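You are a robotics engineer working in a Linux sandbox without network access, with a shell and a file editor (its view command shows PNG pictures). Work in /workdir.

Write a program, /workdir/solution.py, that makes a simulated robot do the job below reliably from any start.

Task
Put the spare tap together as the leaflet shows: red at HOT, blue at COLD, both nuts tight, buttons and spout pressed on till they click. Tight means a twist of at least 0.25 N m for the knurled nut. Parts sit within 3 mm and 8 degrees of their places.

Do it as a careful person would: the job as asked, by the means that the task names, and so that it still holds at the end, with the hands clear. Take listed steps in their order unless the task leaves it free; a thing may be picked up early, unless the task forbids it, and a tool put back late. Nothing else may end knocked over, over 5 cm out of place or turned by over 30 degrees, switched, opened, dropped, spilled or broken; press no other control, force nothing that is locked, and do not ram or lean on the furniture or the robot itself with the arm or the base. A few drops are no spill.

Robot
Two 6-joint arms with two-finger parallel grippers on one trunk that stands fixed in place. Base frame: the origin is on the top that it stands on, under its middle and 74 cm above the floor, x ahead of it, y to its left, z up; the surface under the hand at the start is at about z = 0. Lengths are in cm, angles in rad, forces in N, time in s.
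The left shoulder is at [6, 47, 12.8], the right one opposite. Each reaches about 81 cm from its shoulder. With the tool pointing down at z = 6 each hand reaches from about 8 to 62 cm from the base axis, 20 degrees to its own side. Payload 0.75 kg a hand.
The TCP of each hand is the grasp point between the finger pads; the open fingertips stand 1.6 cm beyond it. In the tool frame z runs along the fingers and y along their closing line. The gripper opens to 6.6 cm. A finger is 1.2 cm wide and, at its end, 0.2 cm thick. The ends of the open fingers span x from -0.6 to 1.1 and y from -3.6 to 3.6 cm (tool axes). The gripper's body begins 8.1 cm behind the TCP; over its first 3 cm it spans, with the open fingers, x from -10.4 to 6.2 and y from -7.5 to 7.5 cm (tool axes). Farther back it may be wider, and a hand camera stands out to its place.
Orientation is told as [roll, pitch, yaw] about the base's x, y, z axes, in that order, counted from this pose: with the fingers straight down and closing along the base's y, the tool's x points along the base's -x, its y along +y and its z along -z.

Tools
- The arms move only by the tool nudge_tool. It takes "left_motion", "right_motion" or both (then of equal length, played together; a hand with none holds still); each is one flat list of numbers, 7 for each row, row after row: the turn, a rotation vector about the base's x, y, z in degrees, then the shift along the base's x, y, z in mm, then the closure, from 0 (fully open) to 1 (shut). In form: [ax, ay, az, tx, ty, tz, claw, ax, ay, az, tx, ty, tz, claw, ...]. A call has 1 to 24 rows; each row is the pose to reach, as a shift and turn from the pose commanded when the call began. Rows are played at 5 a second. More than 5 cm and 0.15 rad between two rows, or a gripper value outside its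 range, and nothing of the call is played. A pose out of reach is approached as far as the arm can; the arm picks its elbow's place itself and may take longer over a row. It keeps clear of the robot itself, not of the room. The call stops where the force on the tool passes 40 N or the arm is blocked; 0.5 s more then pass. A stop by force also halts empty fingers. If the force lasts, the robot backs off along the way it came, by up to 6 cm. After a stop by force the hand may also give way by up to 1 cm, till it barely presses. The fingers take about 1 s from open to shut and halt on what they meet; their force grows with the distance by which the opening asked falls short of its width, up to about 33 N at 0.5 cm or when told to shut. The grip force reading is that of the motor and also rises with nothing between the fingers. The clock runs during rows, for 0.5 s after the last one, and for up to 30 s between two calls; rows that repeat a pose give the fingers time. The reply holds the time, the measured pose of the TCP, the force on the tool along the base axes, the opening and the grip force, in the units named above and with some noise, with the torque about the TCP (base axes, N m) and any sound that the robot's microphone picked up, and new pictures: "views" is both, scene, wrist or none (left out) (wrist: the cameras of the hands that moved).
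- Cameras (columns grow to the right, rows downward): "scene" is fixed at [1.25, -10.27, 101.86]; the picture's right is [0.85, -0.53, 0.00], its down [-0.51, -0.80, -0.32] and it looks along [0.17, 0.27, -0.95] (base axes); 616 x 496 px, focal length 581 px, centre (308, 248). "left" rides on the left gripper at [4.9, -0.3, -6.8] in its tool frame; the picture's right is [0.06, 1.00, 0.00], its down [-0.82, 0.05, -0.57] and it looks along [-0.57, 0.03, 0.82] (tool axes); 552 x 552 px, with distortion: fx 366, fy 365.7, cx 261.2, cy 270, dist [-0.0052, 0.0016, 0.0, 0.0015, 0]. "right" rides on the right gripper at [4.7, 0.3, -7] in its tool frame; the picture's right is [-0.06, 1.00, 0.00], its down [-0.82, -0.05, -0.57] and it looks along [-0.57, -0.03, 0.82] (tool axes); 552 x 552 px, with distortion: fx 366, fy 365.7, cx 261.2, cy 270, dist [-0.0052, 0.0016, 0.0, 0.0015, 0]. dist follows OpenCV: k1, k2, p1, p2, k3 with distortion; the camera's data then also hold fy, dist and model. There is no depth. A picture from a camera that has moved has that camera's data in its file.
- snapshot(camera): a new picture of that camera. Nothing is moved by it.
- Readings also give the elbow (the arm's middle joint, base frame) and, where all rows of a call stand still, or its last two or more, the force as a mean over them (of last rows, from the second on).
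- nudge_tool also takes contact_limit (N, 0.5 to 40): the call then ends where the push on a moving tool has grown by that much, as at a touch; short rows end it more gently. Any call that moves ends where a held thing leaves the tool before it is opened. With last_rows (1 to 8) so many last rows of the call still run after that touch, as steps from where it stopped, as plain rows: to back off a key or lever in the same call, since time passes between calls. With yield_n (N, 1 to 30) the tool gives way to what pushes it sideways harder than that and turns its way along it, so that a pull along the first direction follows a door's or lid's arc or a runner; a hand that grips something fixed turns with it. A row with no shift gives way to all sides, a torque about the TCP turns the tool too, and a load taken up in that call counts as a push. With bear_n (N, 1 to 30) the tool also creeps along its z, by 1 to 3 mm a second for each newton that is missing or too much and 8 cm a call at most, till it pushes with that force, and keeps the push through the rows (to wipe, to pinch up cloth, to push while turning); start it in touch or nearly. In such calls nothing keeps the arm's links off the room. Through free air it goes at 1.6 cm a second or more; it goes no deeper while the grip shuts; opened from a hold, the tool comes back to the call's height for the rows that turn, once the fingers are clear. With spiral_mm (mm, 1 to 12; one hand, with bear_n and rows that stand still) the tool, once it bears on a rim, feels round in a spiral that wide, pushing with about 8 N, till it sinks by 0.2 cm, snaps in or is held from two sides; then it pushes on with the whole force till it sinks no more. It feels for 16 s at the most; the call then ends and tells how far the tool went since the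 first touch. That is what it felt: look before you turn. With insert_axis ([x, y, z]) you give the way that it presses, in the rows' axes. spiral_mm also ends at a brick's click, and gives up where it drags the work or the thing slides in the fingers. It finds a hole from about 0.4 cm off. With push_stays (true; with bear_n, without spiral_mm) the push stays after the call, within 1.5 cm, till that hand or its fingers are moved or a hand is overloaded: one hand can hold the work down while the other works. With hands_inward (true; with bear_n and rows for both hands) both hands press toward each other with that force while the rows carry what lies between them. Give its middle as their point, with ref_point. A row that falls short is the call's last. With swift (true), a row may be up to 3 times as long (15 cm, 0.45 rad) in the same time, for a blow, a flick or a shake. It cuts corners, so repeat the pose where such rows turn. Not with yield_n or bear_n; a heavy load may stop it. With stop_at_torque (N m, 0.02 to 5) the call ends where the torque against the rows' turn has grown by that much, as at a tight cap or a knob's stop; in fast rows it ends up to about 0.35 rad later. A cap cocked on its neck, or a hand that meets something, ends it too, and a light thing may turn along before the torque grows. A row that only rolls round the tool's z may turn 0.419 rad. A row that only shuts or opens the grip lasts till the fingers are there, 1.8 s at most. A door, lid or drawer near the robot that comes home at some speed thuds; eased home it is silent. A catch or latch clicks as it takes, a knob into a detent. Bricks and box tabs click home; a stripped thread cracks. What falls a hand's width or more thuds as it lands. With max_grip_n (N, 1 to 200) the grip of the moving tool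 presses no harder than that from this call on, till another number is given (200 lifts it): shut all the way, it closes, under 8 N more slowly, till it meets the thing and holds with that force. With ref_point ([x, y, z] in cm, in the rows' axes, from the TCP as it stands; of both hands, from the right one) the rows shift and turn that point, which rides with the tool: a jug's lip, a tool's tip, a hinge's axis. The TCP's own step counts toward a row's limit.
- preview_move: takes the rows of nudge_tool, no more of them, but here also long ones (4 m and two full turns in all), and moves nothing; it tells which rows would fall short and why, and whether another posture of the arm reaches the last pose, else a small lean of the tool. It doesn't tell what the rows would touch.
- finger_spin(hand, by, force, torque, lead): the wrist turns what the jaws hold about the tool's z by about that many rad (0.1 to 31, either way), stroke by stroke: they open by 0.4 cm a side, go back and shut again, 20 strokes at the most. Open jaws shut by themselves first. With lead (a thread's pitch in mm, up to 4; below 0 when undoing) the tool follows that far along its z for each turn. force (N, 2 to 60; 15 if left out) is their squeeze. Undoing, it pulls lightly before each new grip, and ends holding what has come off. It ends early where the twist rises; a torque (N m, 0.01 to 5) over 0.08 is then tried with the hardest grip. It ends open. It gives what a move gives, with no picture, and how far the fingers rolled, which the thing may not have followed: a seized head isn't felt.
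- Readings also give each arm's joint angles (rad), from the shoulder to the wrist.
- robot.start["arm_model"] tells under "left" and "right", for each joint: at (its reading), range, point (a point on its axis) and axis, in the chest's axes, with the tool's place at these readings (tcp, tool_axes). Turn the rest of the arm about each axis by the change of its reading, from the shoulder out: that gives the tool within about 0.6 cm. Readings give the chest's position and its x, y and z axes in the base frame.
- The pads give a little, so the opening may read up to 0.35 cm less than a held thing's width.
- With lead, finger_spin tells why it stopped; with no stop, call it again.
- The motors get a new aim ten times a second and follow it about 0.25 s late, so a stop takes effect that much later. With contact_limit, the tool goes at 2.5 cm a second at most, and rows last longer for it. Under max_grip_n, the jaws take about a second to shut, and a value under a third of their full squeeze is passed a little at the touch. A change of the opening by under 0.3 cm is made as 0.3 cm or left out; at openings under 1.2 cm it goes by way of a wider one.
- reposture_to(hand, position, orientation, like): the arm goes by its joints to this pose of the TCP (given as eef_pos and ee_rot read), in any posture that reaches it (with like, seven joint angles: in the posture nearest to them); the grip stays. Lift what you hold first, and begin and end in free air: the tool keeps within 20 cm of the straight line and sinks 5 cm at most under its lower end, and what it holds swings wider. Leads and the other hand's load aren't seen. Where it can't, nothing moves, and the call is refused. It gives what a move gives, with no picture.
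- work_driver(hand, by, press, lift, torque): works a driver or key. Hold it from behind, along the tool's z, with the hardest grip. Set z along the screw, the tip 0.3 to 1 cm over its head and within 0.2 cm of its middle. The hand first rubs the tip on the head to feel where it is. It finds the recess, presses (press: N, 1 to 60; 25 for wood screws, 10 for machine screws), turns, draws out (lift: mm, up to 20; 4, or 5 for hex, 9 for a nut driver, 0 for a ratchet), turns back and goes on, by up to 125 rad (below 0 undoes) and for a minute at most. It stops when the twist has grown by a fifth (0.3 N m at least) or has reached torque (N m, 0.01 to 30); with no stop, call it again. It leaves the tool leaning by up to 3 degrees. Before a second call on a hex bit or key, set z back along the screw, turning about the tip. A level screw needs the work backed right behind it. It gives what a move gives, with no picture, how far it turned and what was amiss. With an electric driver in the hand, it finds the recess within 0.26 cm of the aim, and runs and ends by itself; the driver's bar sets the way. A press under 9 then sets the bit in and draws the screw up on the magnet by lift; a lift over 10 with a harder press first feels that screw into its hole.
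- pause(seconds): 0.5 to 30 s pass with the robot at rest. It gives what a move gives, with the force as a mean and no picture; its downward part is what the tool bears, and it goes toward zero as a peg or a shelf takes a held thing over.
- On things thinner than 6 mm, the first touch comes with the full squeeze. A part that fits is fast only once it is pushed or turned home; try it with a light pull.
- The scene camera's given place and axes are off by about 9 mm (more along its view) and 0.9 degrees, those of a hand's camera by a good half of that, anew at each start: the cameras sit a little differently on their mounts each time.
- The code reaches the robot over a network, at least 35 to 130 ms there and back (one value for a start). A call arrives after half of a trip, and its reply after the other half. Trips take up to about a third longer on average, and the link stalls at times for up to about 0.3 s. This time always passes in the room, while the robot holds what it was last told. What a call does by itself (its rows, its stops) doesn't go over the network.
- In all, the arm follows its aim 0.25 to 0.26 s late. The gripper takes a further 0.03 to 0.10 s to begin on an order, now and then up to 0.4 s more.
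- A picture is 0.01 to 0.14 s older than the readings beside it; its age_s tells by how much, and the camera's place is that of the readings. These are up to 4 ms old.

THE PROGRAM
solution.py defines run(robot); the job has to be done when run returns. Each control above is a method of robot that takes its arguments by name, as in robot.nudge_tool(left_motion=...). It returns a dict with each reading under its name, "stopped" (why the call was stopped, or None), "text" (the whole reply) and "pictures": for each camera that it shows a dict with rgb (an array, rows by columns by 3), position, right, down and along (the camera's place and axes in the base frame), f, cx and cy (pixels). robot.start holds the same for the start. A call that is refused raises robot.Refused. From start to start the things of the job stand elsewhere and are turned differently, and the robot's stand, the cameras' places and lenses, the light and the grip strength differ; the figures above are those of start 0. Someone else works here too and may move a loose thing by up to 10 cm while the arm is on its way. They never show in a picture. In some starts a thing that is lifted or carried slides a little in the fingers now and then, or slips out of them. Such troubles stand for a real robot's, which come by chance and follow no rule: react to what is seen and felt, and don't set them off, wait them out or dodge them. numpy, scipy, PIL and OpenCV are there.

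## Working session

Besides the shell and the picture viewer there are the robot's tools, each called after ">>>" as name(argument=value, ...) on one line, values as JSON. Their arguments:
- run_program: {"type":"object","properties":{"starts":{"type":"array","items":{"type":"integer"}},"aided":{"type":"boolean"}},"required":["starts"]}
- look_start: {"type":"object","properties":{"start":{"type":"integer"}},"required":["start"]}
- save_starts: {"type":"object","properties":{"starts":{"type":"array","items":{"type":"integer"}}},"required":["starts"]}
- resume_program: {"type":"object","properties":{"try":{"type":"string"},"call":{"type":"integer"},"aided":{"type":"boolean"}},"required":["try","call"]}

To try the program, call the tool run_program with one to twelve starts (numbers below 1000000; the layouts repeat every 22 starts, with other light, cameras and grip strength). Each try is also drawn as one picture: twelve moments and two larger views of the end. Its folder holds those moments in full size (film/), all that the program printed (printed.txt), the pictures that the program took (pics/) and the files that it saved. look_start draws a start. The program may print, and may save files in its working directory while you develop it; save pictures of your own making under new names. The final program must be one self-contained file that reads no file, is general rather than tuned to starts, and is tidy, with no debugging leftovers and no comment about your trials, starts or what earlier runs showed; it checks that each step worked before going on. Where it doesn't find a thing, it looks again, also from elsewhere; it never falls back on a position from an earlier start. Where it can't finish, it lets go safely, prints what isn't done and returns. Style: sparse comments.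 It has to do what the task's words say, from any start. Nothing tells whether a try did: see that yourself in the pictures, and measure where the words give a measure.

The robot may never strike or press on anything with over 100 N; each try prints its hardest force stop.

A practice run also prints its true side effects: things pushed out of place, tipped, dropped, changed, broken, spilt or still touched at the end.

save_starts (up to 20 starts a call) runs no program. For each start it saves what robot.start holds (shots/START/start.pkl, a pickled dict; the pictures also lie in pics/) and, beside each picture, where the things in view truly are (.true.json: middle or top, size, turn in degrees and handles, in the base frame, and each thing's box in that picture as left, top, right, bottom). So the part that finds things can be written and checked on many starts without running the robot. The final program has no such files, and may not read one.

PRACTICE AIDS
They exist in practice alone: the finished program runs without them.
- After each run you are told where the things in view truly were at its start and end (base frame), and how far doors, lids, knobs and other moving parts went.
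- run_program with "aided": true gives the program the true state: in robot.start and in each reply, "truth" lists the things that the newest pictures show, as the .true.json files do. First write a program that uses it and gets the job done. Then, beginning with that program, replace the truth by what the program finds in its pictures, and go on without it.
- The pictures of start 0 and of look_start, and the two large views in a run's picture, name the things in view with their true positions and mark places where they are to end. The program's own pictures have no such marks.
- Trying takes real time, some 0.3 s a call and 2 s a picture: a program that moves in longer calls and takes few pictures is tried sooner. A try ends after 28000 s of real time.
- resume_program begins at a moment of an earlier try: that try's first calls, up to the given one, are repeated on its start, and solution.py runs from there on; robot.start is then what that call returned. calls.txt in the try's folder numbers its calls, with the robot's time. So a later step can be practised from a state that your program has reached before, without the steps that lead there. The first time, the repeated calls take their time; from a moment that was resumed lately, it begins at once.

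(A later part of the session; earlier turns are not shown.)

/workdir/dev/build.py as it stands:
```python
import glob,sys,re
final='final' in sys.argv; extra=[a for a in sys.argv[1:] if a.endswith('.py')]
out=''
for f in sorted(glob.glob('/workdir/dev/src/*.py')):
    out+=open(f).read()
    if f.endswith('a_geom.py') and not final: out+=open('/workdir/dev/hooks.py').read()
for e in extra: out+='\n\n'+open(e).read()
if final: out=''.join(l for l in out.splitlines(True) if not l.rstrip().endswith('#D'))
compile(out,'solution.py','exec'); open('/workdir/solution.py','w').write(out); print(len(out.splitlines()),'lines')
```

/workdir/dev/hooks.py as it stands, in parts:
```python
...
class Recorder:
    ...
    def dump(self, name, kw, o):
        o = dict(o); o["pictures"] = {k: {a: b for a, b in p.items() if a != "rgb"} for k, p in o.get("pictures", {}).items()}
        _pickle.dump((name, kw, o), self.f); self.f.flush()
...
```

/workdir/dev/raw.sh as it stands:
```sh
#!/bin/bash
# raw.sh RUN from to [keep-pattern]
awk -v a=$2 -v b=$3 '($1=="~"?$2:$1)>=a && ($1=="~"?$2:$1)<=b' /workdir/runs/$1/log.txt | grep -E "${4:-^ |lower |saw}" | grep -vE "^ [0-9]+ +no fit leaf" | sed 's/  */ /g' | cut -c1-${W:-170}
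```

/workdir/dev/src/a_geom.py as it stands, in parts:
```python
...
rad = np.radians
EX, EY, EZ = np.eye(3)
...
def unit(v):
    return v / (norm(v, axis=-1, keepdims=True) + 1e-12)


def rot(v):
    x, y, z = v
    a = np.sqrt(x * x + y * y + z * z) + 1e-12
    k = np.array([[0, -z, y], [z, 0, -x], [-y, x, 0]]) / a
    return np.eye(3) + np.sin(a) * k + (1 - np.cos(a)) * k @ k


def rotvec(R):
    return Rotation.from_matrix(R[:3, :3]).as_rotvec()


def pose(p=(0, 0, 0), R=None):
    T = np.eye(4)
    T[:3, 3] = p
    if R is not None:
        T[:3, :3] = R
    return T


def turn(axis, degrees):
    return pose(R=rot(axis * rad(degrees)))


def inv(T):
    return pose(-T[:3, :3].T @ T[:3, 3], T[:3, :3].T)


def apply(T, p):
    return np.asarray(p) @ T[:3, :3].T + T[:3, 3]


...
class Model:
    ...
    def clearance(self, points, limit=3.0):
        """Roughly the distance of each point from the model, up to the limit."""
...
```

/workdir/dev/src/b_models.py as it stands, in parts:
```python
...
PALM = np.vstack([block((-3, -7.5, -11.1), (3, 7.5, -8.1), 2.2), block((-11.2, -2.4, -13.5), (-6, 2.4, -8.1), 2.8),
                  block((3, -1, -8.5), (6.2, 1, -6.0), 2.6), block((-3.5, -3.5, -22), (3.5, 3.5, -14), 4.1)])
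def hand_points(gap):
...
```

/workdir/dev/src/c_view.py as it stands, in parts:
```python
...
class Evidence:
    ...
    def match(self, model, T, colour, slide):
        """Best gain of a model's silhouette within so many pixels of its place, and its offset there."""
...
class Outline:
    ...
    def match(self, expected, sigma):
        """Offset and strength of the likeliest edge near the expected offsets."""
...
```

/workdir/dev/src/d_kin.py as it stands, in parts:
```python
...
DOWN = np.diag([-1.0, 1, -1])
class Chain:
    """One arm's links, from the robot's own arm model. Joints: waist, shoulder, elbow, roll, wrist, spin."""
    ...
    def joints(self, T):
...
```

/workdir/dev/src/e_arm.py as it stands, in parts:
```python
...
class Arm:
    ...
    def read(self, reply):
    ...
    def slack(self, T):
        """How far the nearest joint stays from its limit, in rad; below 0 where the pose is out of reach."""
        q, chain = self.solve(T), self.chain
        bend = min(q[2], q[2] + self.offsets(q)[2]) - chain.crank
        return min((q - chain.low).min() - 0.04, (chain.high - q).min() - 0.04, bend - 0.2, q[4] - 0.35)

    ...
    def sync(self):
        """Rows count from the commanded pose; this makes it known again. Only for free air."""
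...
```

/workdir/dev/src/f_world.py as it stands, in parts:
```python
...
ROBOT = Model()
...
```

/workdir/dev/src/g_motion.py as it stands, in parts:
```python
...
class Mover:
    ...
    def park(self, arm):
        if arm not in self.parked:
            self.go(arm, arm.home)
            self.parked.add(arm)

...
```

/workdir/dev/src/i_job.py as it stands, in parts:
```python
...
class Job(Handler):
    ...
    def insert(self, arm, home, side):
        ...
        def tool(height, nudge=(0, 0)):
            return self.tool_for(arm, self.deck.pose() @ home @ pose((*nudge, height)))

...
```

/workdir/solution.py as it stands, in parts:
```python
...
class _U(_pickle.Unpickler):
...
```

View /workdir/pics/m1.png

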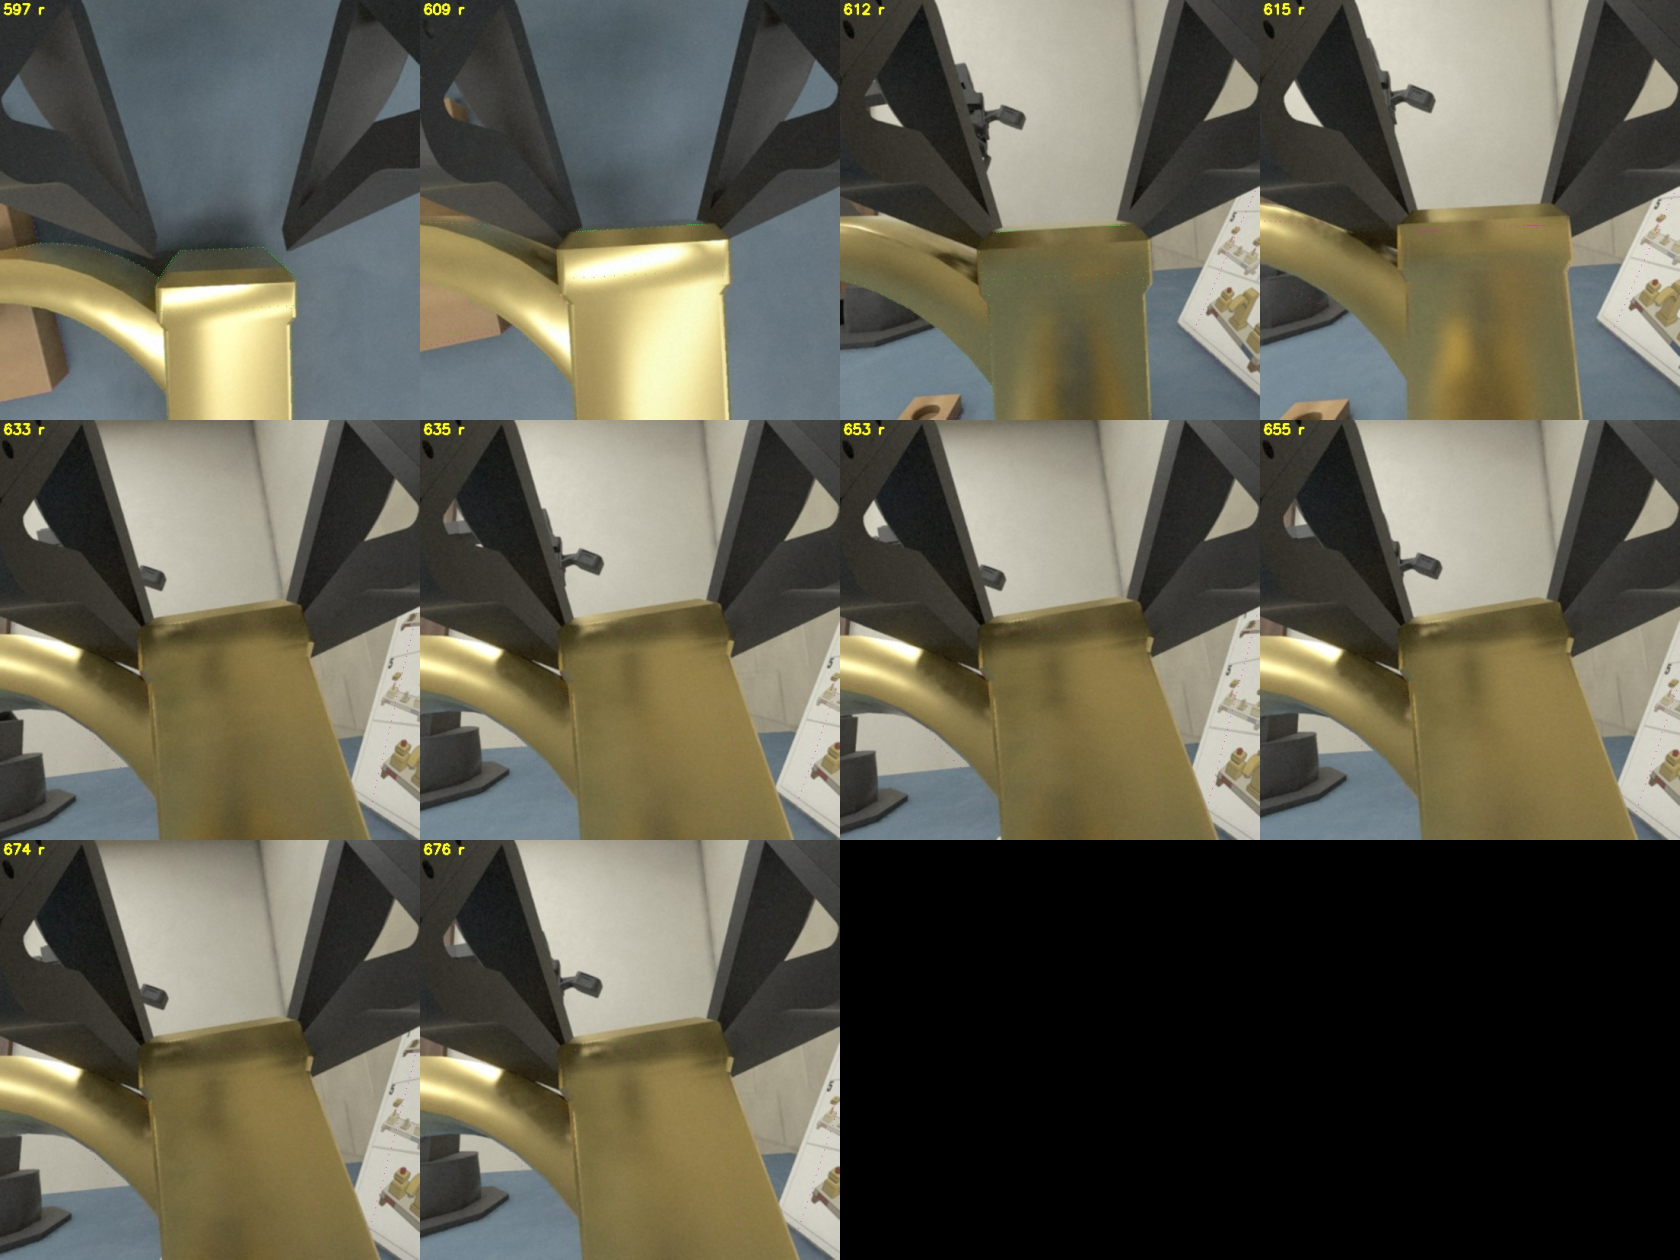

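```bash
cd /workdir; cat > dev/jl.py <<'E'
import pickle,sys,numpy as np,glob,os
sys.path.insert(0,'/workdir/dev')
src=''.join(open(f'/workdir/dev/src/{f}').read() for f in ('a_geom.py','d_kin.py')); exec(src)
np.set_printoptions(precision=1,suppress=True,linewidth=220)
def calls(r):
    f=open(f'/workdir/runs/{r}/calls.pkl','rb'); out=[]
    while True:
        try: out.append(pickle.load(f))
        except EOFError: return out
def series(r):
    C=calls(r); st=C[0][2]; ch={h:Chain(st,h) for h in('left','right')}; cmd={}; out=[]
    told=lambda o,h: pose(o[h+'_eef_pos'],Rotation.from_euler('xyz',o[h+'_ee_rot']).as_matrix()@DOWN)
    q={h:ch[h].joints(told(st,h)) for h in ch}
    for i,(name,kw,o) in enumerate(C[1:],1):
        h=kw.get('hand') or ('left' if 'left_motion' in kw else 'right' if 'right_motion' in kw else None)
        if h is None: continue
        before=cmd.get(h)
        if name=='reposture_to': cmd[h]=pose(kw['position'],Rotation.from_euler('xyz',kw['orientation']).as_matrix()@DOWN)
        elif name=='nudge_tool' and h in cmd:
            r_=np.array(kw[h+'_motion'][-7:]); cmd[h]=pose(cmd[h][:3,3]+r_[3:6]/10,rot(rad(r_[:3]))@cmd[h][:3,:3])
        if o['stopped'] or 'out of reach' in o['text']: cmd.pop(h,None)
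        qn=ch[h].joints(told(o,h))
        if h in cmd and before is not None:
            out.append(dict(i=i,h=h,q=qn,dq=qn-q[h],aim=ch[h].joints(cmd[h]),daim=ch[h].joints(cmd[h])-ch[h].joints(before),F=np.array(o[h+'_force']),rows=len(kw.get(h+'_motion',[]))//7,ch=ch[h],t=o['t'],gap=o[h+'_finger_gap']))
        q[h]=qn
    return out
if __name__=='__main__':
    for s in series(sys.argv[1]):
        if int(sys.argv[2])<=s['i']<=int(sys.argv[3]): print(s['i'],s['h'][0],s['rows'],'daim',s['daim']*1e3,'dq',s['dq']*1e3,'lag',(s['q']-s['aim'])*1e3,'F',s['F'])
E
python dev/jl.py 017_start52 225 252 | sed 's/  */ /g'; dev/raw.sh 017_start54 515 531 "^ |route|LOOK"
```

```text
225 r 5 daim [ 0. 42.6 82.9 -0. -119. -4.2] dq [ 2. 40.2 70.9 3.8 -110.4 -16.4] lag [ 2.3 -5.8 -1.5 -1. 5.5 -0.7] F [-1.2 -0.5 15.1]
226 r 4 daim [ -0.7 -50.5 0. 0. -72.5 14.5] dq [ -1.3 -23.3 4.8 -2. -71.5 17.7] lag [ 1.7 21.3 3.3 -3. 6.5 2.6] F [ 1.5 2.5 -1.4]
227 r 2 daim [ -2. -4.2 -0. -0. 40.6 -16.4] dq [ -2.8 -5. 1.5 3.5 33.1 -15.9] lag [ 0.9 20.5 4.7 0.5 -1.1 3.1] F [-0.3 2.3 -3.8]
228 r 2 daim [ 0. 0. 0. 0. -23.3 -0. ] dq [ 1.1 -1.4 -1.5 -2.2 -15.1 2. ] lag [ 2. 19.2 3.2 -1.7 7.2 5. ] F [ 1.9 1.7 -2. ]
229 r 2 daim [-0.7 -0. -0. -0. 23.6 7.7] dq [-2. -4.7 1.8 0.3 6.9 -1. ] lag [ 0.7 14.5 5. -1.3 -9.5 -3.6] F [ 1.4 4.6 -1.6]
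230 r 7 daim [0. 0. 0. 0. 0. 0.] dq [-1.3 1.1 -1.2 2.3 9. -0.6] lag [-0.6 15.5 3.8 1. -0.5 -4.3] F [ 0.9 2.7 -0.6]
231 r 6 daim [ -0. -81.9 -49.7 -0. 124.3 -0. ] dq [ 2.8 -77.6 -40.3 -4.6 119.5 10.2] lag [ 2.2 19.9 13.3 -3.6 -5.4 6. ] F [ 0. 1. -4.1]
232 r 3 daim [ -0. -52.7 -37.7 -0. 91.9 -0. ] dq [ 0.9 -51.5 -34.8 -0.8 86.4 -3.7] lag [ 3.1 21.1 16.1 -4.4 -10.8 2.2] F [-0.6 0.3 -4.6]
233 r 9 daim [-367.9 398.8 -724.4 -0. 415. 181. ] dq [-366.6 384.7 -729.4 3.4 423.2 175.1] lag [ 4.4 7. 11.2 -1. -2.7 -3.6] F [-4.7 -4. -2.7]
234 r 1 daim [0. 0. 0. 0. 0. 0.] dq [-0.8 0.4 -0.8 -0. 0.5 -0.7] lag [ 3.6 7.4 10.3 -1. -2.2 -4.3] F [-3.7 -2.6 -2.6]
235 r 5 daim [ -18.4 97. -60.3 -46.1 -108.5 -23.3] dq [ -21.6 90.3 -55. -41.6 -108.6 -22. ] lag [ 0.4 0.7 15.7 3.5 -2.2 -3. ] F [-2.1 -2. 0.3]
236 r 5 daim [ -0. 0. 74.7 34.5 -22.1 7.8] dq [ 0.5 4.8 59.5 28.6 -18.9 9.7] lag [ 0.9 5.5 0.5 -2.3 1. -1.1] F [1.2 1.2 1.5]
237 r 1 daim [0. 0. 0. 0. 0. 0.] dq [ 0. 0.6 -0.1 0.3 0.5 -0. ] lag [ 0.9 6.1 0.4 -2.1 1.4 -1.1] F [0.9 0.6 2.2]
238 r 4 daim [ 0. -58. 0. 0. -60.8 -10.3] dq [ 0.1 -28.9 3.7 2.8 -61.2 -12. ] lag [ 1. 35.2 4.1 0.8 1.1 -2.9] F [3.8 3.5 0. ]
239 r 2 daim [-2.3 -1.7 -0. -0. 11.6 6.4] dq [-0.5 -4.7 2.3 -1.1 1. 6.9] lag [ 2.8 32.2 6.4 -0.3 -9.5 -2.4] F [ 4.3 4. -0.5]
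240 r 2 daim [-0.8 0. -0. -0. -0. 0. ] dq [-0.2 -0.6 0.8 0. -0.2 -0.2] lag [ 3.3 31.6 7.3 -0.3 -9.7 -2.6] F [ 3.6 3.5 -0.2]
241 r 2 daim [-0.8 0. -0. -0. 0. 0. ] dq [-0. -0.5 0.4 -0. 0.2 -0. ] lag [ 4.1 31. 7.6 -0.3 -9.5 -2.6] F [ 2.7 3. -1.1]
242 r 2 daim [ -0.7 0. 0. 0. -15.6 0. ] dq [-1.7 0.7 -2. -1.6 1.3 5. ] lag [ 3.1 31.8 5.6 -1.9 7.4 2.4] F [ 1. 0.7 -1.5]
243 r 2 daim [-0. -0. 0. 4.9 0. -2.1] dq [-1.4 -0.6 -0.4 4.2 -5. -3.4] lag [ 1.7 31.2 5.2 -2.6 2.4 1. ] F [ 2.1 1.8 -1.4]
244 r 2 daim [-0. -0. -0. 1.3 16.1 -3.1] dq [-1.2 -0.6 0.2 3.5 13.1 -2.6] lag [ 0.5 30.6 5.4 -0.5 -0.5 1.5] F [ 0.9 0.8 -2.3]
245 r 2 daim [ 0. 0. 0. 0. -15.4 -3.3] dq [ 0.5 -0.1 -0.3 -2.3 -12.5 1.5] lag [ 1. 30.6 5. -2.8 2.3 6.3] F [ 2.8 2.1 -0.7]
246 r 8 daim [ 5.4 40. 57.4 -33.8 -10.6 9.2] dq [ 2.4 7.5 46.4 -26.7 -11.5 0.7] lag [-2. -1.9 -6. 4.4 1.4 -2.1] F [ 1.8 1.4 10.3]
247 r 2 daim [ 0.3 3.6 3.9 -0.6 -5.8 0.3] dq [ 1. -0. 4.6 -0.1 -8.7 1.8] lag [-1.2 -5.6 -5.3 4.9 -1.5 -0.7] F [ 1.7 1.6 11.2]
248 r 2 daim [ 0.3 3.6 3.9 -0.5 -5.8 0.3] dq [-0.8 0.7 2.8 1.6 -6.9 -2.7] lag [-2.3 -8.5 -6.3 7. -2.6 -3.7] F [ 1.5 -0.1 11.1]
249 r 2 daim [ 0.3 3.7 3.8 -0.5 -5.8 0.3] dq [ 3.2 3.5 4.5 -6.3 -1.6 3.9] lag [ 0.6 -8.6 -5.7 1.1 1.6 -0. ] F [1.4 0.5 9.7]
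250 r 2 daim [ 0.3 3.7 3.7 -0.5 -5.8 0.3] dq [-0.9 2.1 5.5 -0.3 -9.6 -0.9] lag [ -0.5 -10.2 -3.9 1.3 -2.2 -1.2] F [-0.1 -0.1 11.2]
251 r 2 daim [ 0.3 3.8 3.7 -0.5 -5.8 0.3] dq [ 0.5 4.3 0.7 0. -5. 0.4] lag [-0.3 -9.7 -6.8 1.8 -1.5 -1.1] F [ 1.3 1.3 10.3]
252 r 2 daim [ 0.3 3.8 3.6 -0.5 -5.8 0.3] dq [ 0.1 -0.4 4.6 0.5 -6.4 0.7] lag [ -0.4 -13.9 -5.8 2.8 -2.1 -0.7] F [ 1.6 1.6 11.6]
~ 515 left LOOK [30.42 4.59 19.72]
 515 placed handle True [ 0.37 0.26 0.39 -0.52 0.26 0.3 ]
 515 CHECKPOINT 7
 515 plan handle [0.26 9.78 1.05] 3 28 cost 10.7 ('left', 26, array([ 9. , -10.5, 0. ]), False)
~ 515 left route 22 16 margin 1.00 [-3.48 12.8 10.36]
~ 518 left LOOK [-3.41 12.62 10.05]
~ 520 left LOOK [-1.21 10.93 4.24]
 525 pick handle left [ 0.27 -0.92 0.41 0.95 0.92 0.2 ] [ 0.8 -0.1 0.4]
 526 gap 4.35 23.9
 528 left route 22 16 margin -2.56 [ 9.68 -10.11 6.26]
 528 TROUBLE no clear way
 531 left route 22 16 margin -1.91 [ 9.68 -10.11 6.26]
 531 TROUBLE no clear way
```

```bash
cd /workdir; cat > dev/ck.py <<'E'
import sys,os,runpy,types,pickle,glob
os.makedirs('/tmp/ckw',exist_ok=True); os.chdir('/tmp/ckw')
M=types.ModuleType('solution'); sys.modules['solution']=M; exec(open('/workdir/solution.py').read(),M.__dict__); globals().update({k:v for k,v in M.__dict__.items() if not k.startswith('__')})
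def load(p):
    with open(p,'rb') as f:
        u=_U(f); u.robot=None; return u.load()[0]
def cks(r): return sorted(glob.glob(f'/workdir/runs/{r}/ck/*.pkl'),key=lambda p:int(os.path.basename(p)[:-4]))
E
cat > /tmp/a.py <<'E'
exec(open('/workdir/dev/ck.py').read())
np.set_printoptions(precision=0,suppress=True,linewidth=200)
for r in ['017_start52','017_start45','017_start56']:
  for p in cks(r)[::3]:
    j=load(p); print(r,os.path.basename(p),*[(a.lag*1e3).ravel() for a in j.arms])
E
python /tmp/a.py; dev/raw.sh 017_start52 76 225 "right adjust| pick |lowered|nut grip" | sed 's/.*want/want/' | head -24
```

```text
017_start52 40.pkl [ 4. 44. 14.  4.  6.  7. -4.  0.  0. -5. -8. -6.] [ 4. 44. 14.  4.  6.  7. -4.  0.  0. -5. -8. -6.]
017_start52 217.pkl [ 4. 44. 10.  6.  5.  2. -4.  2.  0. -5.  1. -6.] [  1.  43.  18.  30.  45.   2.  -4.   3. -46.  -3.  -7. -22.]
017_start45 41.pkl [ 4. 44. 14.  4.  6.  7. -4.  0.  0. -5. -8. -6.] [ 4. 44. 14.  4.  6.  7. -4.  0.  0. -5. -8. -6.]
017_start45 211.pkl [ 4. 48. 15.  6.  5.  2. -4.  6. -4. -3. -9. -4.] [ 4. 44. 13.  3.  6.  1. -4.  3.  0.  2. -0. -4.]
017_start45 433.pkl [  4.  49.  15.   4.   6.   4.  -5.   8.  -7.  -0. -10.  -2.] [ 4. 49. 12. -1.  3. -0. -4.  6. -3. -3. -1. -7.]
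017_start45 572.pkl [ 4. 51.  3.  6.  3.  1. -5.  6. -5. -3. -4. -8.] [ 4. 53. 12.  2.  7.  1. -4.  7. -6. -1. -1. -5.]
017_start56 35.pkl [ 4. 44. 14.  4.  6.  7. -4.  0.  0. -5. -8. -6.] [ 4. 44. 14.  4.  6.  7. -4.  0.  0. -5. -8. -6.]
017_start56 211.pkl [ 4. 43. 14. -1.  2.  2. -4.  3. -0. -4. -1.  1.] [ 4. 44. 14.  4.  6.  7. -4.  0.  0. -5. -8. -6.]
017_start56 407.pkl [ 4. 46. 18.  5.  4.  6. -4.  3.  3. -4. -5. -3.] [ 4. 44. 14.  4.  6.  7. -4.  0.  0. -5. -8. -6.]
017_start56 516.pkl [ 5. 45. 16.  3.  2.  7. -4.  2.  2. -6. -7. -6.] [ 4. 44. 14.  4.  6.  7. -4.  0.  0. -5. -8. -6.]
want [ 0. 0. -10.31 3.09 10.88 1.85] got [ -0.4 -0.74 -12.86 2.87 19.85 6.12] lag [ 0.68 9.3 11.45 -5.22 0.97 -2.08] 
want [ 0. 0. 0. 1.54 -6.04 -5.51] got [-0.62 3.83 -8.47 2.6 -7.28 -4.63] lag [ 0.06 13.13 2.98 -4.1 4.76 7.89] [-1.1 
want [ 0. 0. 0. 0. 9.11 -1.74] got [ 0.73 -0.01 8.21 4.18 5.6 -7.04] lag [ 0.79 13.12 11.19 0.09 -5.24 2.33] [-3.6 -4
want [ 0. 0. -3.11 -1.11 0. 1.89] got [ 0.17 0.65 -5.23 -4.17 -2.75 5.64] lag [ 0.23 12.48 10.1 1.36 8.14 -0.69] [-4.
want [ 0. 0. 0. 2.48 5.2 -3.15] got [-0.03 0.11 -0.15 5.94 6.1 -7.08] lag [ 0.2 12.59 9.95 -0.95 -3.29 -0.01] [-4.1 -4
want [ 0. 0. 0. -3.22 0. 2.83] got [ 0.02 -0.57 -0.11 -4.65 3.96 6.13] lag [ 0.22 12.02 9.84 0.73 0.67 1.85] [-5.6 -
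want [ 0. 0. 0. 1.53 -4.28 -2.87] got [-0.28 0.02 -1.36 1.45 -3.54 -1.83] lag [-0.05 12.04 8.48 -2.06 5.87 2.22] [-4.3
 90 pick blue cartridge right [ 0.42 -0.06 -0.98 -0.27 -0.3 0.06] [-4.3 -6.6 -0.4]
want [-1.67 0. 9.48 0. -8.99 -1.51] got [ -5.72 0.53 11.09 2.82 -15.54 -5.87] lag [ 0.17 9.36 1.62 1.85 -0.91 -2.46] 
want [0. 0. 0. 3.26 3.66 0. ] got [ 0.6 -0.31 1.36 6.79 5.11 -0.78] lag [ 0.77 9.05 2.98 1.49 -2.11 -3.24] [-0.9 -0
want [ 0. 0. 0. -4.34 -3.32 1.27] got [-0.64 0.6 -0.36 -0.17 -3.1 -0.67] lag [ 0.13 9.65 2.62 5.32 1.29 -4.6 ] [ 1.
want [ 0. 0. 0. -3.27 0. 1.29] got [-0.17 -0.03 0.74 -0.02 -0.72 -0.14] lag [-0.04 9.63 3.36 7.32 0.57 -5.44] [0.5 
want [ 0. 0. 0. -3. 0. 1.23] got [ 0.71 0.36 0.26 -8.72 -3.11 2.7 ] lag [ 0.67 9.99 3.62 0.62 -2.54 -3.44] [0.7 0.3 
want [0. 0. 0. 4.53 2.73 0. ] got [ 0.41 -0.72 1.34 4.98 0.89 5.29] lag [ 1.08 9.27 4.96 0.88 -4.38 1.85] [-1.8 -1.6 -
 109 lowered blue cartridge [ 0.2 0.22 0.4 -0.03 -0.14 0.04] [ 0.6 1.2 15.7]
want [ 0. 7.91 0. 1.82 -3.16 9.34] got [ 1.21 7.41 1.23 -0.81 -6.43 16.46] lag [ 1.23 -0.5 3.12 -1.89 -2.05 3.3 ] [
want [ 0. 14.5 0. 3.39 -8.16 -3.63] got [ 0.75 17.46 0.8 -1. -7.32 1.11] lag [-0.85 2.61 2.52 -5.49 -0.22 3.59] [-0.
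want [ 0. 0. 0. 3.03 -4.32 -2.91] got [ 0.59 0.49 1.04 7.59 -2.47 -2.92] lag [-0.26 3.09 3.56 0.38 1.37 2.15] [-0.5 0
want [ 0. 0. -5.59 -6.45 6.43 2.06] got [ 1.7 0.82 -8.75 -10.23 11.76 0.46] lag [ 1.44 3.92 7.57 -1.45 1.5 -0.43] [-2
 124 pick nut right [-0.33 -0.29 -0.37 -0.2 0.74 -0.35] [-2.6 -2.7 -0.2]
want [ 0. -15.37 32.16 -2.14 -25.75 0. ] got [ 0.89 -16.82 35.79 -2.88 -28.06 -0.95] lag [-0.8 48.53 4.77 -1.05 -1.
 148 lowered nut [-0.25 0.13 0.73 -0.24 -0.23 0.25] [ 2.6 4.1 12.3]
want [ 0. 0. 10.23 0. -12.19 0. ] got [-0.04 0.13 8.47 0.06 -8.58 -0.55] lag [ 1.26 7.8 1.92 -0.13 2.8 -1.76] [1.1 
 159 nut grip 3.94 [-0.09 9.96 7.24]
```

```bash
cd /workdir; W=260 dev/raw.sh 017_start52 159 217 "right adjust| pick |lowered|nut grip|turned|twists" | sed 's/right adjust//' | head -50
```

```text
 159 nut grip 3.94 [-0.09 9.96 7.24]
 160 turned 0.14 0.09 [ 0.06 10.11 7.15] [4.3 6.7 6.2] 3.94
 161 turned 2.89 0.07 [-0.03 9.92 7.08] [-3.9 -7.6 3.1] 3.92
~ 165  [-0.7 0.7 2.98 0.18 -0.19 0.29] want [ 0. 0. -9.79 4.44 10.32 -5.01] got [-0.1 1.13 -4.46 0.12 7.79 0.31] lag [-0.85 12.08 13.85 -5.3 -2.63 7.47] [-3.8 -7.3 -1.7]
~ 166  [-0.38 1.26 2.27 0.39 -0.33 0.32] want [ 0. 0. -7.38 4.67 4.48 -5.75] got [ 0.96 -0.11 -10.24 6.19 7.39 -6.09] lag [ 0.11 11.96 9.39 -2.49 1.03 5.54] [-4.4 -7.1 -0.8]
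~ 167  [ 0.68 -0.51 -0.85 0.06 -0.54 -0.05] want [ 0. 0. 0. -4.13 0. 0. ] got [-0.19 1.32 -2.34 -6.81 -3.01 -3.79] lag [-0.08 13.29 7.05 -3.51 -1.97 1.75] [-0.5 -0.4 1.4]
~ 168  [-1.22 -0.64 -0.82 0.07 -0.09 -0.3 ] want [0. 0. 2.81 3.17 2.36 4.27] got [-0.89 -0.15 1.15 5.46 0.71 -1.32] lag [-0.98 13.14 0.78 -0.66 -1.96 -5.55] [1.3 2. 0.6]
~ 169  [-0.44 -0.63 -0.56 -0.01 -0.4 -0.29] want [0. 0. 2.66 0. 0. 4.49] got [ 0.19 -0.04 4.83 2.33 -0.71 4.92] lag [-0.78 13.1 3.45 1.67 -2.67 -3.43] [1.9 1.9 2.6]
~ 170  [ 0.61 -0.08 0.86 0.12 -0.64 -0.01] want [ 0. 0. -2.96 -2.72 2.07 0. ] got [ 0.84 -0.68 -3.19 -1.81 4.75 1.3 ] lag [ 0.06 12.42 10.02 0.56 1.36 -2.14] [-4.8 -6.6 -1.2]
~ 171  [ 0.78 0.03 -0.47 0.21 -0.58 0.01] want [ 0. 0. 0. -3.08 -2.19 0. ] got [-0.37 -0.32 1.35 0.7 -8.24 0.11] lag [-0.3 12.1 11.37 3.37 -4.33 -2.03] [2.1 2.8 1.1]
~ 172  [-0.03 -1.16 -0.24 -0.16 -0.39 0.04] want [ 0. 0. 0. -2.97 4.61 0. ] got [-0.19 1.85 -3.29 -4.37 6.11 -0.48] lag [-0.5 13.95 8.07 0.83 1.08 -2.51] [-3.2 -5.6 -1.4]
~ 173  [-0.57 -0.09 -0.2 0.2 -0.33 -0. ] want [0. 0. 0. 1.97 1.75 0. ] got [0. 0. 0. 0. 0. 0.] lag [-0.5 13.95 8.07 -3.31 -0.82 -2.51] [-3.4 -4.7 -0.4]
 174 nut grip 3.94 [ 0. 10.01 7.12]
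 175 turned 0.14 0.05 [-0. 10.05 7.05] [3.2 3.2 3.2] 3.94
 176 turned 2.90 0.07 [ 0.02 10.03 6.99] [1.8 1.9 4.4] 3.94
~ 180  [ 1.5 0.15 -2.75 0.06 0.04 -0.38] want [ 0. 0. 9.04 -5.46 -14.76 6.38] got [ 1.02 -0.06 -0.46 -6.91 0.26 9.71] lag [-0.35 43.73 -6.71 -0.19 12.5 -0.23] [ 3.3 5.4 -0.1]
~ 181  [ 0.71 0.57 -2.93 0.25 0.38 0.07] want [ 0. 0. 9.8 -1.18 -15.2 -1.39] got [ -0.67 -0.72 22.92 1.9 -27.3 -7.26] lag [-1.01 43.01 9.26 3.32 -4.11 -0.22] [5.6 8.3 0.6]
~ 182  [ 0.65 0.39 3.51 -0.06 0.45 -0.3 ] want [ 0. 0. -11.8 -1.58 10.72 6.05] got [ 0.04 -1.88 -0.59 -0.98 0.71 0.2 ] lag [ -0.97 41.14 21.3 3.05 -10.31 -7.08] [-0.4 -0.3 -2.7]
~ 183  [ 0.42 0.37 2.3 -0.11 0.54 -0.3 ] want [ 0. 0. -7.69 0. 6.54 5.75] got [-0.07 0.46 -7.22 0.27 7.28 7.28] lag [-1.05 41.6 18.4 3.31 -6.57 -3.79] [ 1.8 1.7 -1.6]
 184 nut grip 3.94 [-0.09 9.96 6.98]
 185 turned -1.16 -0.06 [-0.06 10.07 6.97] [-2.7 -4.6 0.4] 3.94
 190 twists [0.0, 0.04, 0.07, 0.06, 0.05, 0.06] 3.96
 191 turned 1.75 0.05 [ 0.05 10.04 6.93] [-3.5 -5. -0.3] 3.96
 192 turned 2.89 0.06 [0.02 9.99 6.9 ] [2.5 3.2 6.7] 3.96
~ 196  [ 1.32 -4.01 -24. -1.68 -0.67 -0.58] want [ 0. 0. 78.83 -15.24 -71.15 4.91] got [ -0.41 1.37 28.79 -0.68 -27.49 -0.69] lag [ -8.43 34.52 -44.71 28.66 43.18 -15.39] [3.4 6.1 1.4]
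~ 197  [ 1.47 -3.06 -14.61 -1.53 -0.71 -0.55] want [ 0. 0. 47.88 -13.49 -44.49 7.04] got [ 0.64 -0.06 32.74 -2.37 -31.25 -1.73] lag [ -7.8 34.46 -44.84 32.04 43.33 -20.82] [3.2 6.6 0.5]
~ 198  [ 1.98 -1.92 -4.85 -1.39 -0.64 -0.65] want [ 0. 0. 15.48 -12.86 -15.29 11.55] got [ -0.21 -0.9 7.17 -11.01 -7.91 7.4 ] lag [ -8. 33.56 -48.61 30.55 46.73 -22.34] [4.1 6.4 0.4]
~ 199  [-0.06 -0.6 -3.17 -1.13 -0.07 -0.29] want [ 0. 0. 10.48 -1.33 -9.46 4.83] got [-0.64 0.14 10.74 -0.87 -8.45 3.88] lag [ -8.65 33.7 -45.87 30.46 45.53 -22.04] [3.1 4.8 1. ]
 200 nut grip 3.94 [-0.08 9.95 6.86]
 201 turned -0.02 -0.21 [-0.18 9.87 6.83] [-1.9 -2.8 -0.7] 3.92
 213 twists [0.0, 0.1, 0.31, 0.33, 0.34, 0.37, 0.38, 0.4, 0.45, 0.39, 0.4, 0.46, 0.45] 3.94
```

```bash
cd /workdir; cat > /tmp/a.py <<'E'
exec(open('/workdir/dev/jl.py').read().split("if __name__")[0])
np.set_printoptions(precision=2)
C=calls('017_start52')
for i in range(183,202):
    n,kw,o=C[i]; m=np.reshape(kw['right_motion'],(-1,7)); print(i,len(m),m[-1],o['right_eef_pos'],o['right_ee_rot'],o['right_force'],o['t'],[l for l in o['text'].split('\n') if not l.startswith(('t:','left','right_','chest','right joints'))])
E
python /tmp/a.py | sed 's/  */ /g' | cut -c1-330
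```

```text
183 2 [ 0.04 -0. -0.22 0.12 0.2 1.31 0.18] [34.81, 0.0, 7.22] [-0.056, -0.004, -2.646] [1.8, 1.7, -1.6] 314.6 []
184 7 [0. 0. 0. 0. 0. 0. 1.] [34.81, 0.0, 7.24] [-0.056, -0.002, -2.648] [2.8, 5.6, -1.6] 316.8 []
185 24 [ 0.81 15.21 -159.87 1.22 1.88 0.19 1. ] [34.85, 0.1, 7.23] [-0.007, -0.058, 2.157] [-2.7, -4.6, 0.4] 322.4 ['stopped in row 14 (right hand): the torque grew by the amount asked; the commanded pose is now the measured one']
186 2 [-0.04 0.07 -1.43 0. 0. 0. 1. ] [34.85, 0.1, 7.23] [-0.007, -0.057, 2.143] [2.4, 5.3, 2.6] 323.4 []
187 2 [-0.04 0.07 -1.43 0. 0. 0. 1. ] [34.85, 0.1, 7.23] [-0.005, -0.058, 2.119] [-0.5, -0.7, -0.5] 324.3 []
188 2 [-0.04 0.07 -1.43 0. 0. 0. 1. ] [34.85, 0.1, 7.22] [-0.003, -0.057, 2.093] [-0.3, -1.1, -0.7] 325.3 []
189 2 [-0.04 0.07 -1.43 0. 0. 0. 1. ] [34.85, 0.1, 7.22] [-0.003, -0.058, 2.07] [-0.2, -0.6, 0.5] 326.2 []
190 2 [-0.04 0.07 -1.43 0. 0. 0. 1. ] [34.85, 0.1, 7.22] [-0.002, -0.058, 2.046] [0.2, 0.0, -0.2] 327.1 []
191 23 [ -3.97 8.59 -159.61 0.45 0.69 0.03 1. ] [34.92, 0.07, 7.18] [-0.028, 0.04, -0.747] [-3.5, -5.0, -0.3] 332.3 []
192 10 [ -1.59 3.68 -65.98 0. 0. 0. 1. ] [34.91, 0.05, 7.18] [-0.073, 0.003, -1.903] [2.5, 3.2, 6.7] 334.9 []
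193 4 [0. 0. 0. 0. 0. 0. 0.18] [34.95, 0.13, 7.08] [-0.072, 0.007, -1.91] [-1.3, -1.8, -1.6] 336.4 []
194 24 [ 2.21 -13.54 170.24 3.84 7.22 25.59 0.18] [35.36, 0.88, 8.38] [0.024, -0.047, 1.065] [6.6, 8.7, -0.8] 341.8 []
195 21 [ 0.23 -13.85 147.16 -3.98 -5.2 3.35 0.18] [34.74, 0.39, 9.6] [-0.091, -0.007, -2.63] [-2.0, -4.7, -3.1] 346.5 []
196 2 [-0.26 0.11 -0.12 -0.7 -1.44 -9.36 0.18] [34.73, 0.3, 8.66] [-0.089, -0.009, -2.632] [3.4, 6.1, 1.4] 347.5 []
197 3 [-0.26 -0.22 -0.27 0.3 -1.73 -9.89 0.18] [34.68, 0.19, 7.68] [-0.086, -0.009, -2.632] [3.2, 6.6, 0.5] 348.6 []
198 2 [-0.28 -0.43 -0.47 1.41 -1.3 -3.34 0.18] [34.87, 0.06, 7.5] [-0.077, -0.003, -2.639] [4.1, 6.4, 0.4] 349.6 []
199 2 [-0.06 -0. -0.21 -0.11 -0.48 -2.39 0.18] [34.87, -0.04, 7.17] [-0.075, -0.005, -2.644] [3.1, 4.8, 1.0] 350.6 []
200 7 [0. 0. 0. 0. 0. 0. 1.] [34.83, 0.0, 7.14] [-0.075, -0.004, -2.644] [3.1, 6.5, 0.7] 352.8 []
201 23 [ 0.66 12.24 -160.01 0.45 0.69 0.05 1. ] [34.71, -0.13, 7.05] [0.016, -0.038, 1.033] [-1.9, -2.8, -0.7] 357.9 ['stopped in row 22 (right hand): the torque grew by the amount asked; the commanded pose is now the measured one']
```

```bash
cd /workdir; cat > /tmp/a.py <<'E'
exec(open('/workdir/dev/jl.py').read().split("if __name__")[0])
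np.set_printoptions(precision=0)
n=0
for r in sorted(glob.glob('/workdir/runs/017*')):
    r=os.path.basename(r); C=calls(r); ch={h:Chain(C[0][2],h) for h in('left','right')}
    told=lambda o,h: pose(o[h+'_eef_pos'],Rotation.from_euler('xyz',o[h+'_ee_rot']).as_matrix()@DOWN)
    S={s['i']:s for s in series(r)}
    for i,(name,kw,o) in enumerate(C):
        if i and o['stopped'] and i-1 in S:
            h=S[i-1]['h']; cmd=told(o,h); out=[]
            for k in range(i+1,min(i+40,len(C))):
                nm,kw2,o2=C[k]
                if nm!='nudge_tool' or o2['stopped'] or h+'_motion' not in kw2: break
                r_=np.array(kw2[h+'_motion'][-7:]); cmd=pose(cmd[:3,3]+r_[3:6]/10,rot(rad(r_[:3]))@cmd[:3,:3])
                out.append(((told(o2,h)-cmd)[:3,3]*10,kw2[h+'_motion'][-1]))
            b=S[i-1]; before=(b['ch'].tool(b['q'])-b['ch'].tool(b['aim']))[:3,3]*10
            free=[x for x,c in out if c<0.9]
            if len(free)>2: print(r[-2:],i,o['stopped'][:14],'meas-cmd before',before,'after',*free[:5])
E
python /tmp/a.py | sed 's/  */ /g' | cut -c1-330
```

```text
44 221 stopped in row meas-cmd before [ -3. 3. -19.] after [-0. 0. 0.] [ -1. 1. -11.] [ 1. -2. -12.]
44 933 stopped in row meas-cmd before [ -3. -3. -23.] after [-0. -0. 0.] [ 0. -0. -15.] [ 4. 3. -16.]
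45 195 stopped in row meas-cmd before [ -2. 1. -21.] after [-0. 0. -0.] [ -1. 1. -16.] [ 1. -3. -17.]
47 220 stopped in row meas-cmd before [ -1. 3. -22.] after [-1. -0. -0.] [ -2. 1. -16.] [ 0. -3. -17.]
47 321 stopped in row meas-cmd before [ -3. -2. -21.] after [-0. 0. -0.] [ -1. -1. -17.] [ 2. 2. -17.]
49 197 stopped in row meas-cmd before [ -1. 3. -16.] after [ 0. -0. -0.] [ -1. 2. -13.] [ 1. -2. -12.]
49 300 stopped in row meas-cmd before [ -2. -3. -22.] after [0. 0. 0.] [ -1. -1. -17.] [ 2. 3. -15.]
50 275 stopped in row meas-cmd before [-2. 3. -7.] after [-1. 1. -1.] [ -1. -1. -14.] [ 1. 0. -15.] [ 0. 0. -14.] [ 1. 0. -11.]
51 177 stopped in row meas-cmd before [-1. 4. -5.] after [-0. -0. -1.] [-0. -1. -8.] [ 0. 1. -9.] [ 0. 0. -8.] [ 0. 0. -7.]
51 304 stopped in row meas-cmd before [ -1. -2. -17.] after [-0. -0. -0.] [ -1. -2. -12.] [ 3. 1. -13.]
52 185 stopped in row meas-cmd before [ -3. -4. -28.] after [ 1. -0. -2.] [ 1. -0. -14.] [-1. 0. -5.] [-1. 1. -5.] [-2. 1. -5.]
54 318 stopped in row meas-cmd before [-1. -2. -4.] after [ 1. 1. -2.] [ 1. 1. -7.] [ 0. -1. -7.] [ 0. 0. -6.] [-0. 0. -5.]
55 176 stopped in row meas-cmd before [-1. 1. -6.] after [-1. -1. -1.] [-1. -1. -8.] [ 1. 0. -14.] [ 1. 0. -10.] [ 1. 0. -11.]
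55 312 stopped in row meas-cmd before [ -1. -1. -16.] after [0. 0. 0.] [ -1. -1. -14.] [ 2. 3. -12.]
56 194 stopped in row meas-cmd before [-4. 1. -6.] after [0. 0. 0.] [ -1. 1. -13.] [ 1. -0. -13.]
57 178 stopped in row meas-cmd before [-0. 2. -7.] after [-2. 1. 0.] [ 1. -0. -8.] [-1. 1. -8.] [ 0. -0. -5.] [ 0. 0. -5.]
57 321 stopped in row meas-cmd before [ -2. -1. -23.] after [ 0. 0. -0.] [ -0. -0. -14.] [ 0. 3. -13.]
```

```bash
cd /workdir; cat > dev/stat.py <<'E'
import sys,glob,re,numpy as np
for d in sorted(glob.glob('/workdir/runs/%s*'%sys.argv[1])):
    kind=None; first=False; out=[]; prev=None
    for l in open(d+'/log.txt'):
        m=re.match(r' (\d+) pick (.*) (left|right) \[(.*?)\] \[(.*?)\]',l)
        if m:
            kind=m[2]; prev=np.zeros(6); v=np.array(m[4].split(),float); f=np.array(m[5].split(),float)
            if np.abs(v[:3]).max()>1.8 or np.abs(v[3:]).max()>2: out.append('%s pick %s miss %s F %s'%(m[1],kind,v.round(1),f))
        m=re.match(r' (\d+) held (True|False) \[(.*?)\]',l)
        if m:
            v=np.array(m[3].split(),float)
            if m[2]=='False' and prev is not None: out.append('%s %s unseen'%(m[1],kind)); prev=None
            elif prev is not None and (np.abs(v-prev)[:3].max()>2 or np.abs(v-prev)[3:].max()>5): out.append('%s %s moved %s'%(m[1],kind,(v-prev).round(1)))
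            if m[2]=='True': prev=v
        if 'left the tool' in l: out.append(l.split()[0]+' %s LEFT'%kind)
    print(d[-7:],re.sub(' +',' ','; '.join(out[:8])))
E
python dev/stat.py 017; cat > /tmp/a.py <<'E'
exec(open('/workdir/dev/jl.py').read().split("if __name__")[0])
D=[]
for r in sorted(glob.glob('/workdir/runs/017*')):
    C=calls(os.path.basename(r))
    for i,(n,kw,o) in enumerate(C):
        if n=='reposture_to': h=kw['hand']; D.append(np.array(o[h+'_eef_pos'])-C[i-1][2][h+'_eef_pos'])
D=np.array(D)*10; print(len(D),D.mean(0),np.abs(D).max(0),np.percentile(np.abs(D),80,axis=0))
E
python /tmp/a.py
```

```text
start44 115 blue cartridge unseen; 993 cover moved [ 0.3 0. 4.4 -0.2 -0.4 0. ]; 1078 handle moved [ 0.1 0.4 2.6 -0. 7.7 -0.1]; 1118 handle moved [ 0.3 0. -2. -0.1 -0.3 0.1]
start45 119 pick nut miss [-0.2 -0.2 -3.1 0.4 0.2 -0. ] F [-3.2 7.7 -1.5]; 124 nut moved [ 0.1 0. 3.1 -0.4 0.3 0.2]; 223 pick nut miss [-2.1 0. -1.1 -0.4 -0.6 0.1] F [-2.2 -3.8 0.4]; 351 cover unseen; 448 handle moved [-2.6 -0. -1. 0.2 0. 0.3]; 469 handle moved [ 3.1 0. -0.1 0.1 -0.6 -0. ]; 489 handle moved [-0.1 -0. -2.9 0.2 0. 0.1]; 672 spout moved [-1.9 -0. -3. -0.2 0.3 0.6]
start46 54 red cartridge moved [ 4.7 0.8 -1.2 2.6 -11.9 -0.7]; 125 red cartridge moved [-4.6 -0.6 0.2 -1.9 10.9 0.3]; 204 red cartridge unseen; 220 red cartridge unseen; 229 red cartridge unseen; 255 red cartridge unseen; 273 red cartridge unseen; 336 red cartridge unseen
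start47 52 pick red cartridge miss [ 1.8 -0.8 -2.2 0.5 -0.3 0. ] F [-0.7 0.5 0.6]; 58 red cartridge moved [-0.6 0. 2.3 0.2 1.6 0.2]; 73 red cartridge unseen; 149 pick nut miss [ 0.8 -0. 2.5 -0.2 1.3 0.1] F [-1.5 4.3 0.6]; 154 nut moved [-1.5 -0. -2.4 0. 1.5 -0.1]; 399 pick cover miss [-2.6 0.6 -2.2 0. 0.3 -0. ] F [-3.3 3.7 -0.6]; 404 cover moved [ 2.9 0. 2.3 -0.2 -0. -0.2]; 651 pick blue button miss [-1.9 -0.3 -0.6 -0.3 -0.1 -0. ] F [-1.2 -5.1 -0.4]
start49 147 nut moved [ 1.9 -0.1 2.2 -0.5 -0.8 0.2]; 375 pick cover miss [ 0.2 -2. 0.3 0. -0. 0.1] F [ 4.1 -1.4 -1.8]; 462 handle moved [-1.3 0. 2.8 0.2 2. 0.1]
start50 54 pick red cartridge miss [ 0.7 -0.6 1.9 0.3 1.1 0.3] F [ 0.9 -2.7 1.8]; 59 red cartridge moved [-1.3 -0. -2.2 -0.1 -1. 0.7]; 132 nut moved [-0.4 -0. -2. 0. 1. 0. ]; 228 pick nut miss [-1.2 -1.2 -2.6 -0.8 0.1 -0. ] F [-0.4 3.9 0. ]; 366 cover unseen; 383 pick cover miss [ 2.7 -1. 1.5 -0.1 -0.6 0.2] F [ 3.8 -1.6 -0.1]; 388 cover moved [-2.6 -0. -1.8 0.4 1.3 -0.1]
start51 122 nut moved [ 0.3 -0.1 -2.1 0.1 -2.2 0. ]; 331 pick cover miss [ 1. 1. 2.1 0.6 1.2 -0.6] F [-1.9 2.1 0.1]; 337 cover moved [-1.1 0. -2.5 -0.6 -0.5 0.2]; 367 cover moved [-2.2 0.3 2.6 1.6 -3.2 1.5]; 437 handle moved [-0.7 -0. -2. 0.2 -0.4 -0.1]; 478 handle moved [-0.5 -0.1 2.6 -0.2 -0.1 -0.1]
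start52 229 pick nut miss [-0.2 -0.4 -1.3 -0.4 -4.2 0.1] F [ 1.4 4.6 -1.6]; 254 nut moved [ -1.7 0.1 -5.2 0.5 -27.8 -1. ]; 265 nut unseen
start54 146 pick nut miss [-1.9 -0.3 0.2 -0.1 0.2 0.1] F [-0.4 0. 1.7]; 431 pick cover miss [-0.2 -1.8 1.3 0.2 0.1 0.2] F [ 0.4 -1.6 0.4]
start55 123 pick nut miss [ 1.9 -1.4 0.8 0.8 -0.6 0. ] F [-0.7 -2.8 0.5]; 345 pick cover miss [ 0.8 0. 5.9 -0.3 2.2 -0.3] F [-1.1 -0.3 1.6]; 350 cover moved [-1.3 0. -6.3 -0. -1.7 0.2]; 398 cover moved [ 2.1 0. 2.5 -0.3 -0.1 -0.2]; 475 pick handle miss [-0.7 -0.1 -2.2 0.5 0.3 0.4] F [-4. 4.2 -0.1]; 658 flange unseen; 711 pick flange miss [-1. 0.5 2. 0.5 3.1 -0.2] F [-7.1 -4.2 0. ]; 713 flange LEFT
start56 224 pick nut miss [-1.8 0.3 -0.9 0.5 -0.4 -0.2] F [-3.1 7.6 0.5]; 229 nut moved [ 2.3 0. 0.4 -0.1 0.1 0. ]; 565 flange moved [-0.6 -0.2 0.4 -0.1 33. -0.3]; 587 flange moved [ 1.7 0.1 1.6 -0. 5.9 -0. ]; 605 pick spout miss [ 0.4 0.4 -5.4 -1.5 -2.8 -0.4] F [14.4 -2.9 10. ]; 609 spout moved [ 0.6 -0.4 7.1 1.9 5.6 0.9]; 615 spout moved [-2.2 -0.2 -2.8 -0.3 8.3 -0.1]; 633 spout unseen
start57 82 pick blue cartridge miss [-0.8 -0.4 -2.1 -0.6 0.1 0. ] F [-1.6 -5.7 0.4]; 87 blue cartridge moved [ 1.6 -0. 3.1 0.2 -0.6 0.1]; 123 pick nut miss [-0.9 0.6 1.9 -0.6 0.2 -0. ] F [-1.5 3.7 1.6]; 236 pick nut miss [ 0.7 0. 3.4 -0.2 1.4 0.1] F [-2.2 -2.7 0.7]; 241 nut moved [-1.9 0. -3.5 0. 0.4 -0. ]; 376 cover unseen; 384 cover moved [-1.1 1.1 1.7 -0.8 -6.6 -0.8]; 815 pick cover miss [-0.3 0.6 -1.9 0. -0.6 0.1] F [-1.4 -7.1 0.4]
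57 [-0.7  0.9  2. ] [21.2 11.4 27.5] [1.7 1.5 2.1]
```

```bash
cd /workdir; cat > dev/x_self.py <<'E'
def run(robot):
    job = Job(robot)
    for a in job.arms:
        a.sync(); job.park(a); a.sync()
    rng = np.random.default_rng(1); out = []
    for n in range(2600):
        arm = job.arms[n % 2]; ch = arm.chain; s = ch.side
        while True:
            if n < 1500:
                r, b = rng.uniform(8, 34), rng.uniform(-1.8, 1.2) * s
                p = ch.shoulder * [1, 1, 0] + [r * np.cos(b), r * np.sin(b), rng.uniform(1.5, 25)]
            else:
                r, b = rng.uniform(5, 24), rng.uniform(-0.6, 2.0) * s
                p = np.array([r * np.cos(b), r * np.sin(b), rng.uniform(1.5, 22)])
            a = rng.uniform(0, 6.283)
            T = pose(p) @ turn(np.array([np.cos(a), np.sin(a), 0]), rng.uniform(0, 55 if n < 1500 else 35)) @ turn(EZ, rng.uniform(0, 360)) @ pose(R=DOWN)
            q = ch.joints(T)
            if arm.slack(T) > 0.02 and apply(T, PALM)[:, 2].min() > 0.5 and ROBOT.clearance(apply(T, hand_points(6.6))).min() > -1: break
        origin, rows = ch.tool(arm.aim), []
        up = ch.joints(pose(ch.shoulder * [1, 1, 0] + unit((p - ch.shoulder) * [1, 1, 0]) * 30 + [0, 0, 22], T[:3, :3]))
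        path = list(np.linspace(arm.aim, up, 9)[1:]) + list(np.linspace(up, q, 7)[1:])
        for aim in path:
            W = ch.tool(aim); rows += [*np.degrees(rotvec(W @ inv(origin))), *(10 * (W - origin)[:3, 3]), 0.0]
        try: text = robot.preview_move(**{arm.hand + "_motion": [float(v) for v in rows]})["text"]
        except robot.Refused as e: text = "REFUSED " + str(e)
        out.append((arm.hand, np.array(path), text))
    _pickle.dump(out, open("self.pkl", "wb"))
E
python dev/build.py dev/x_self.py
```

```text
2023 lines
```

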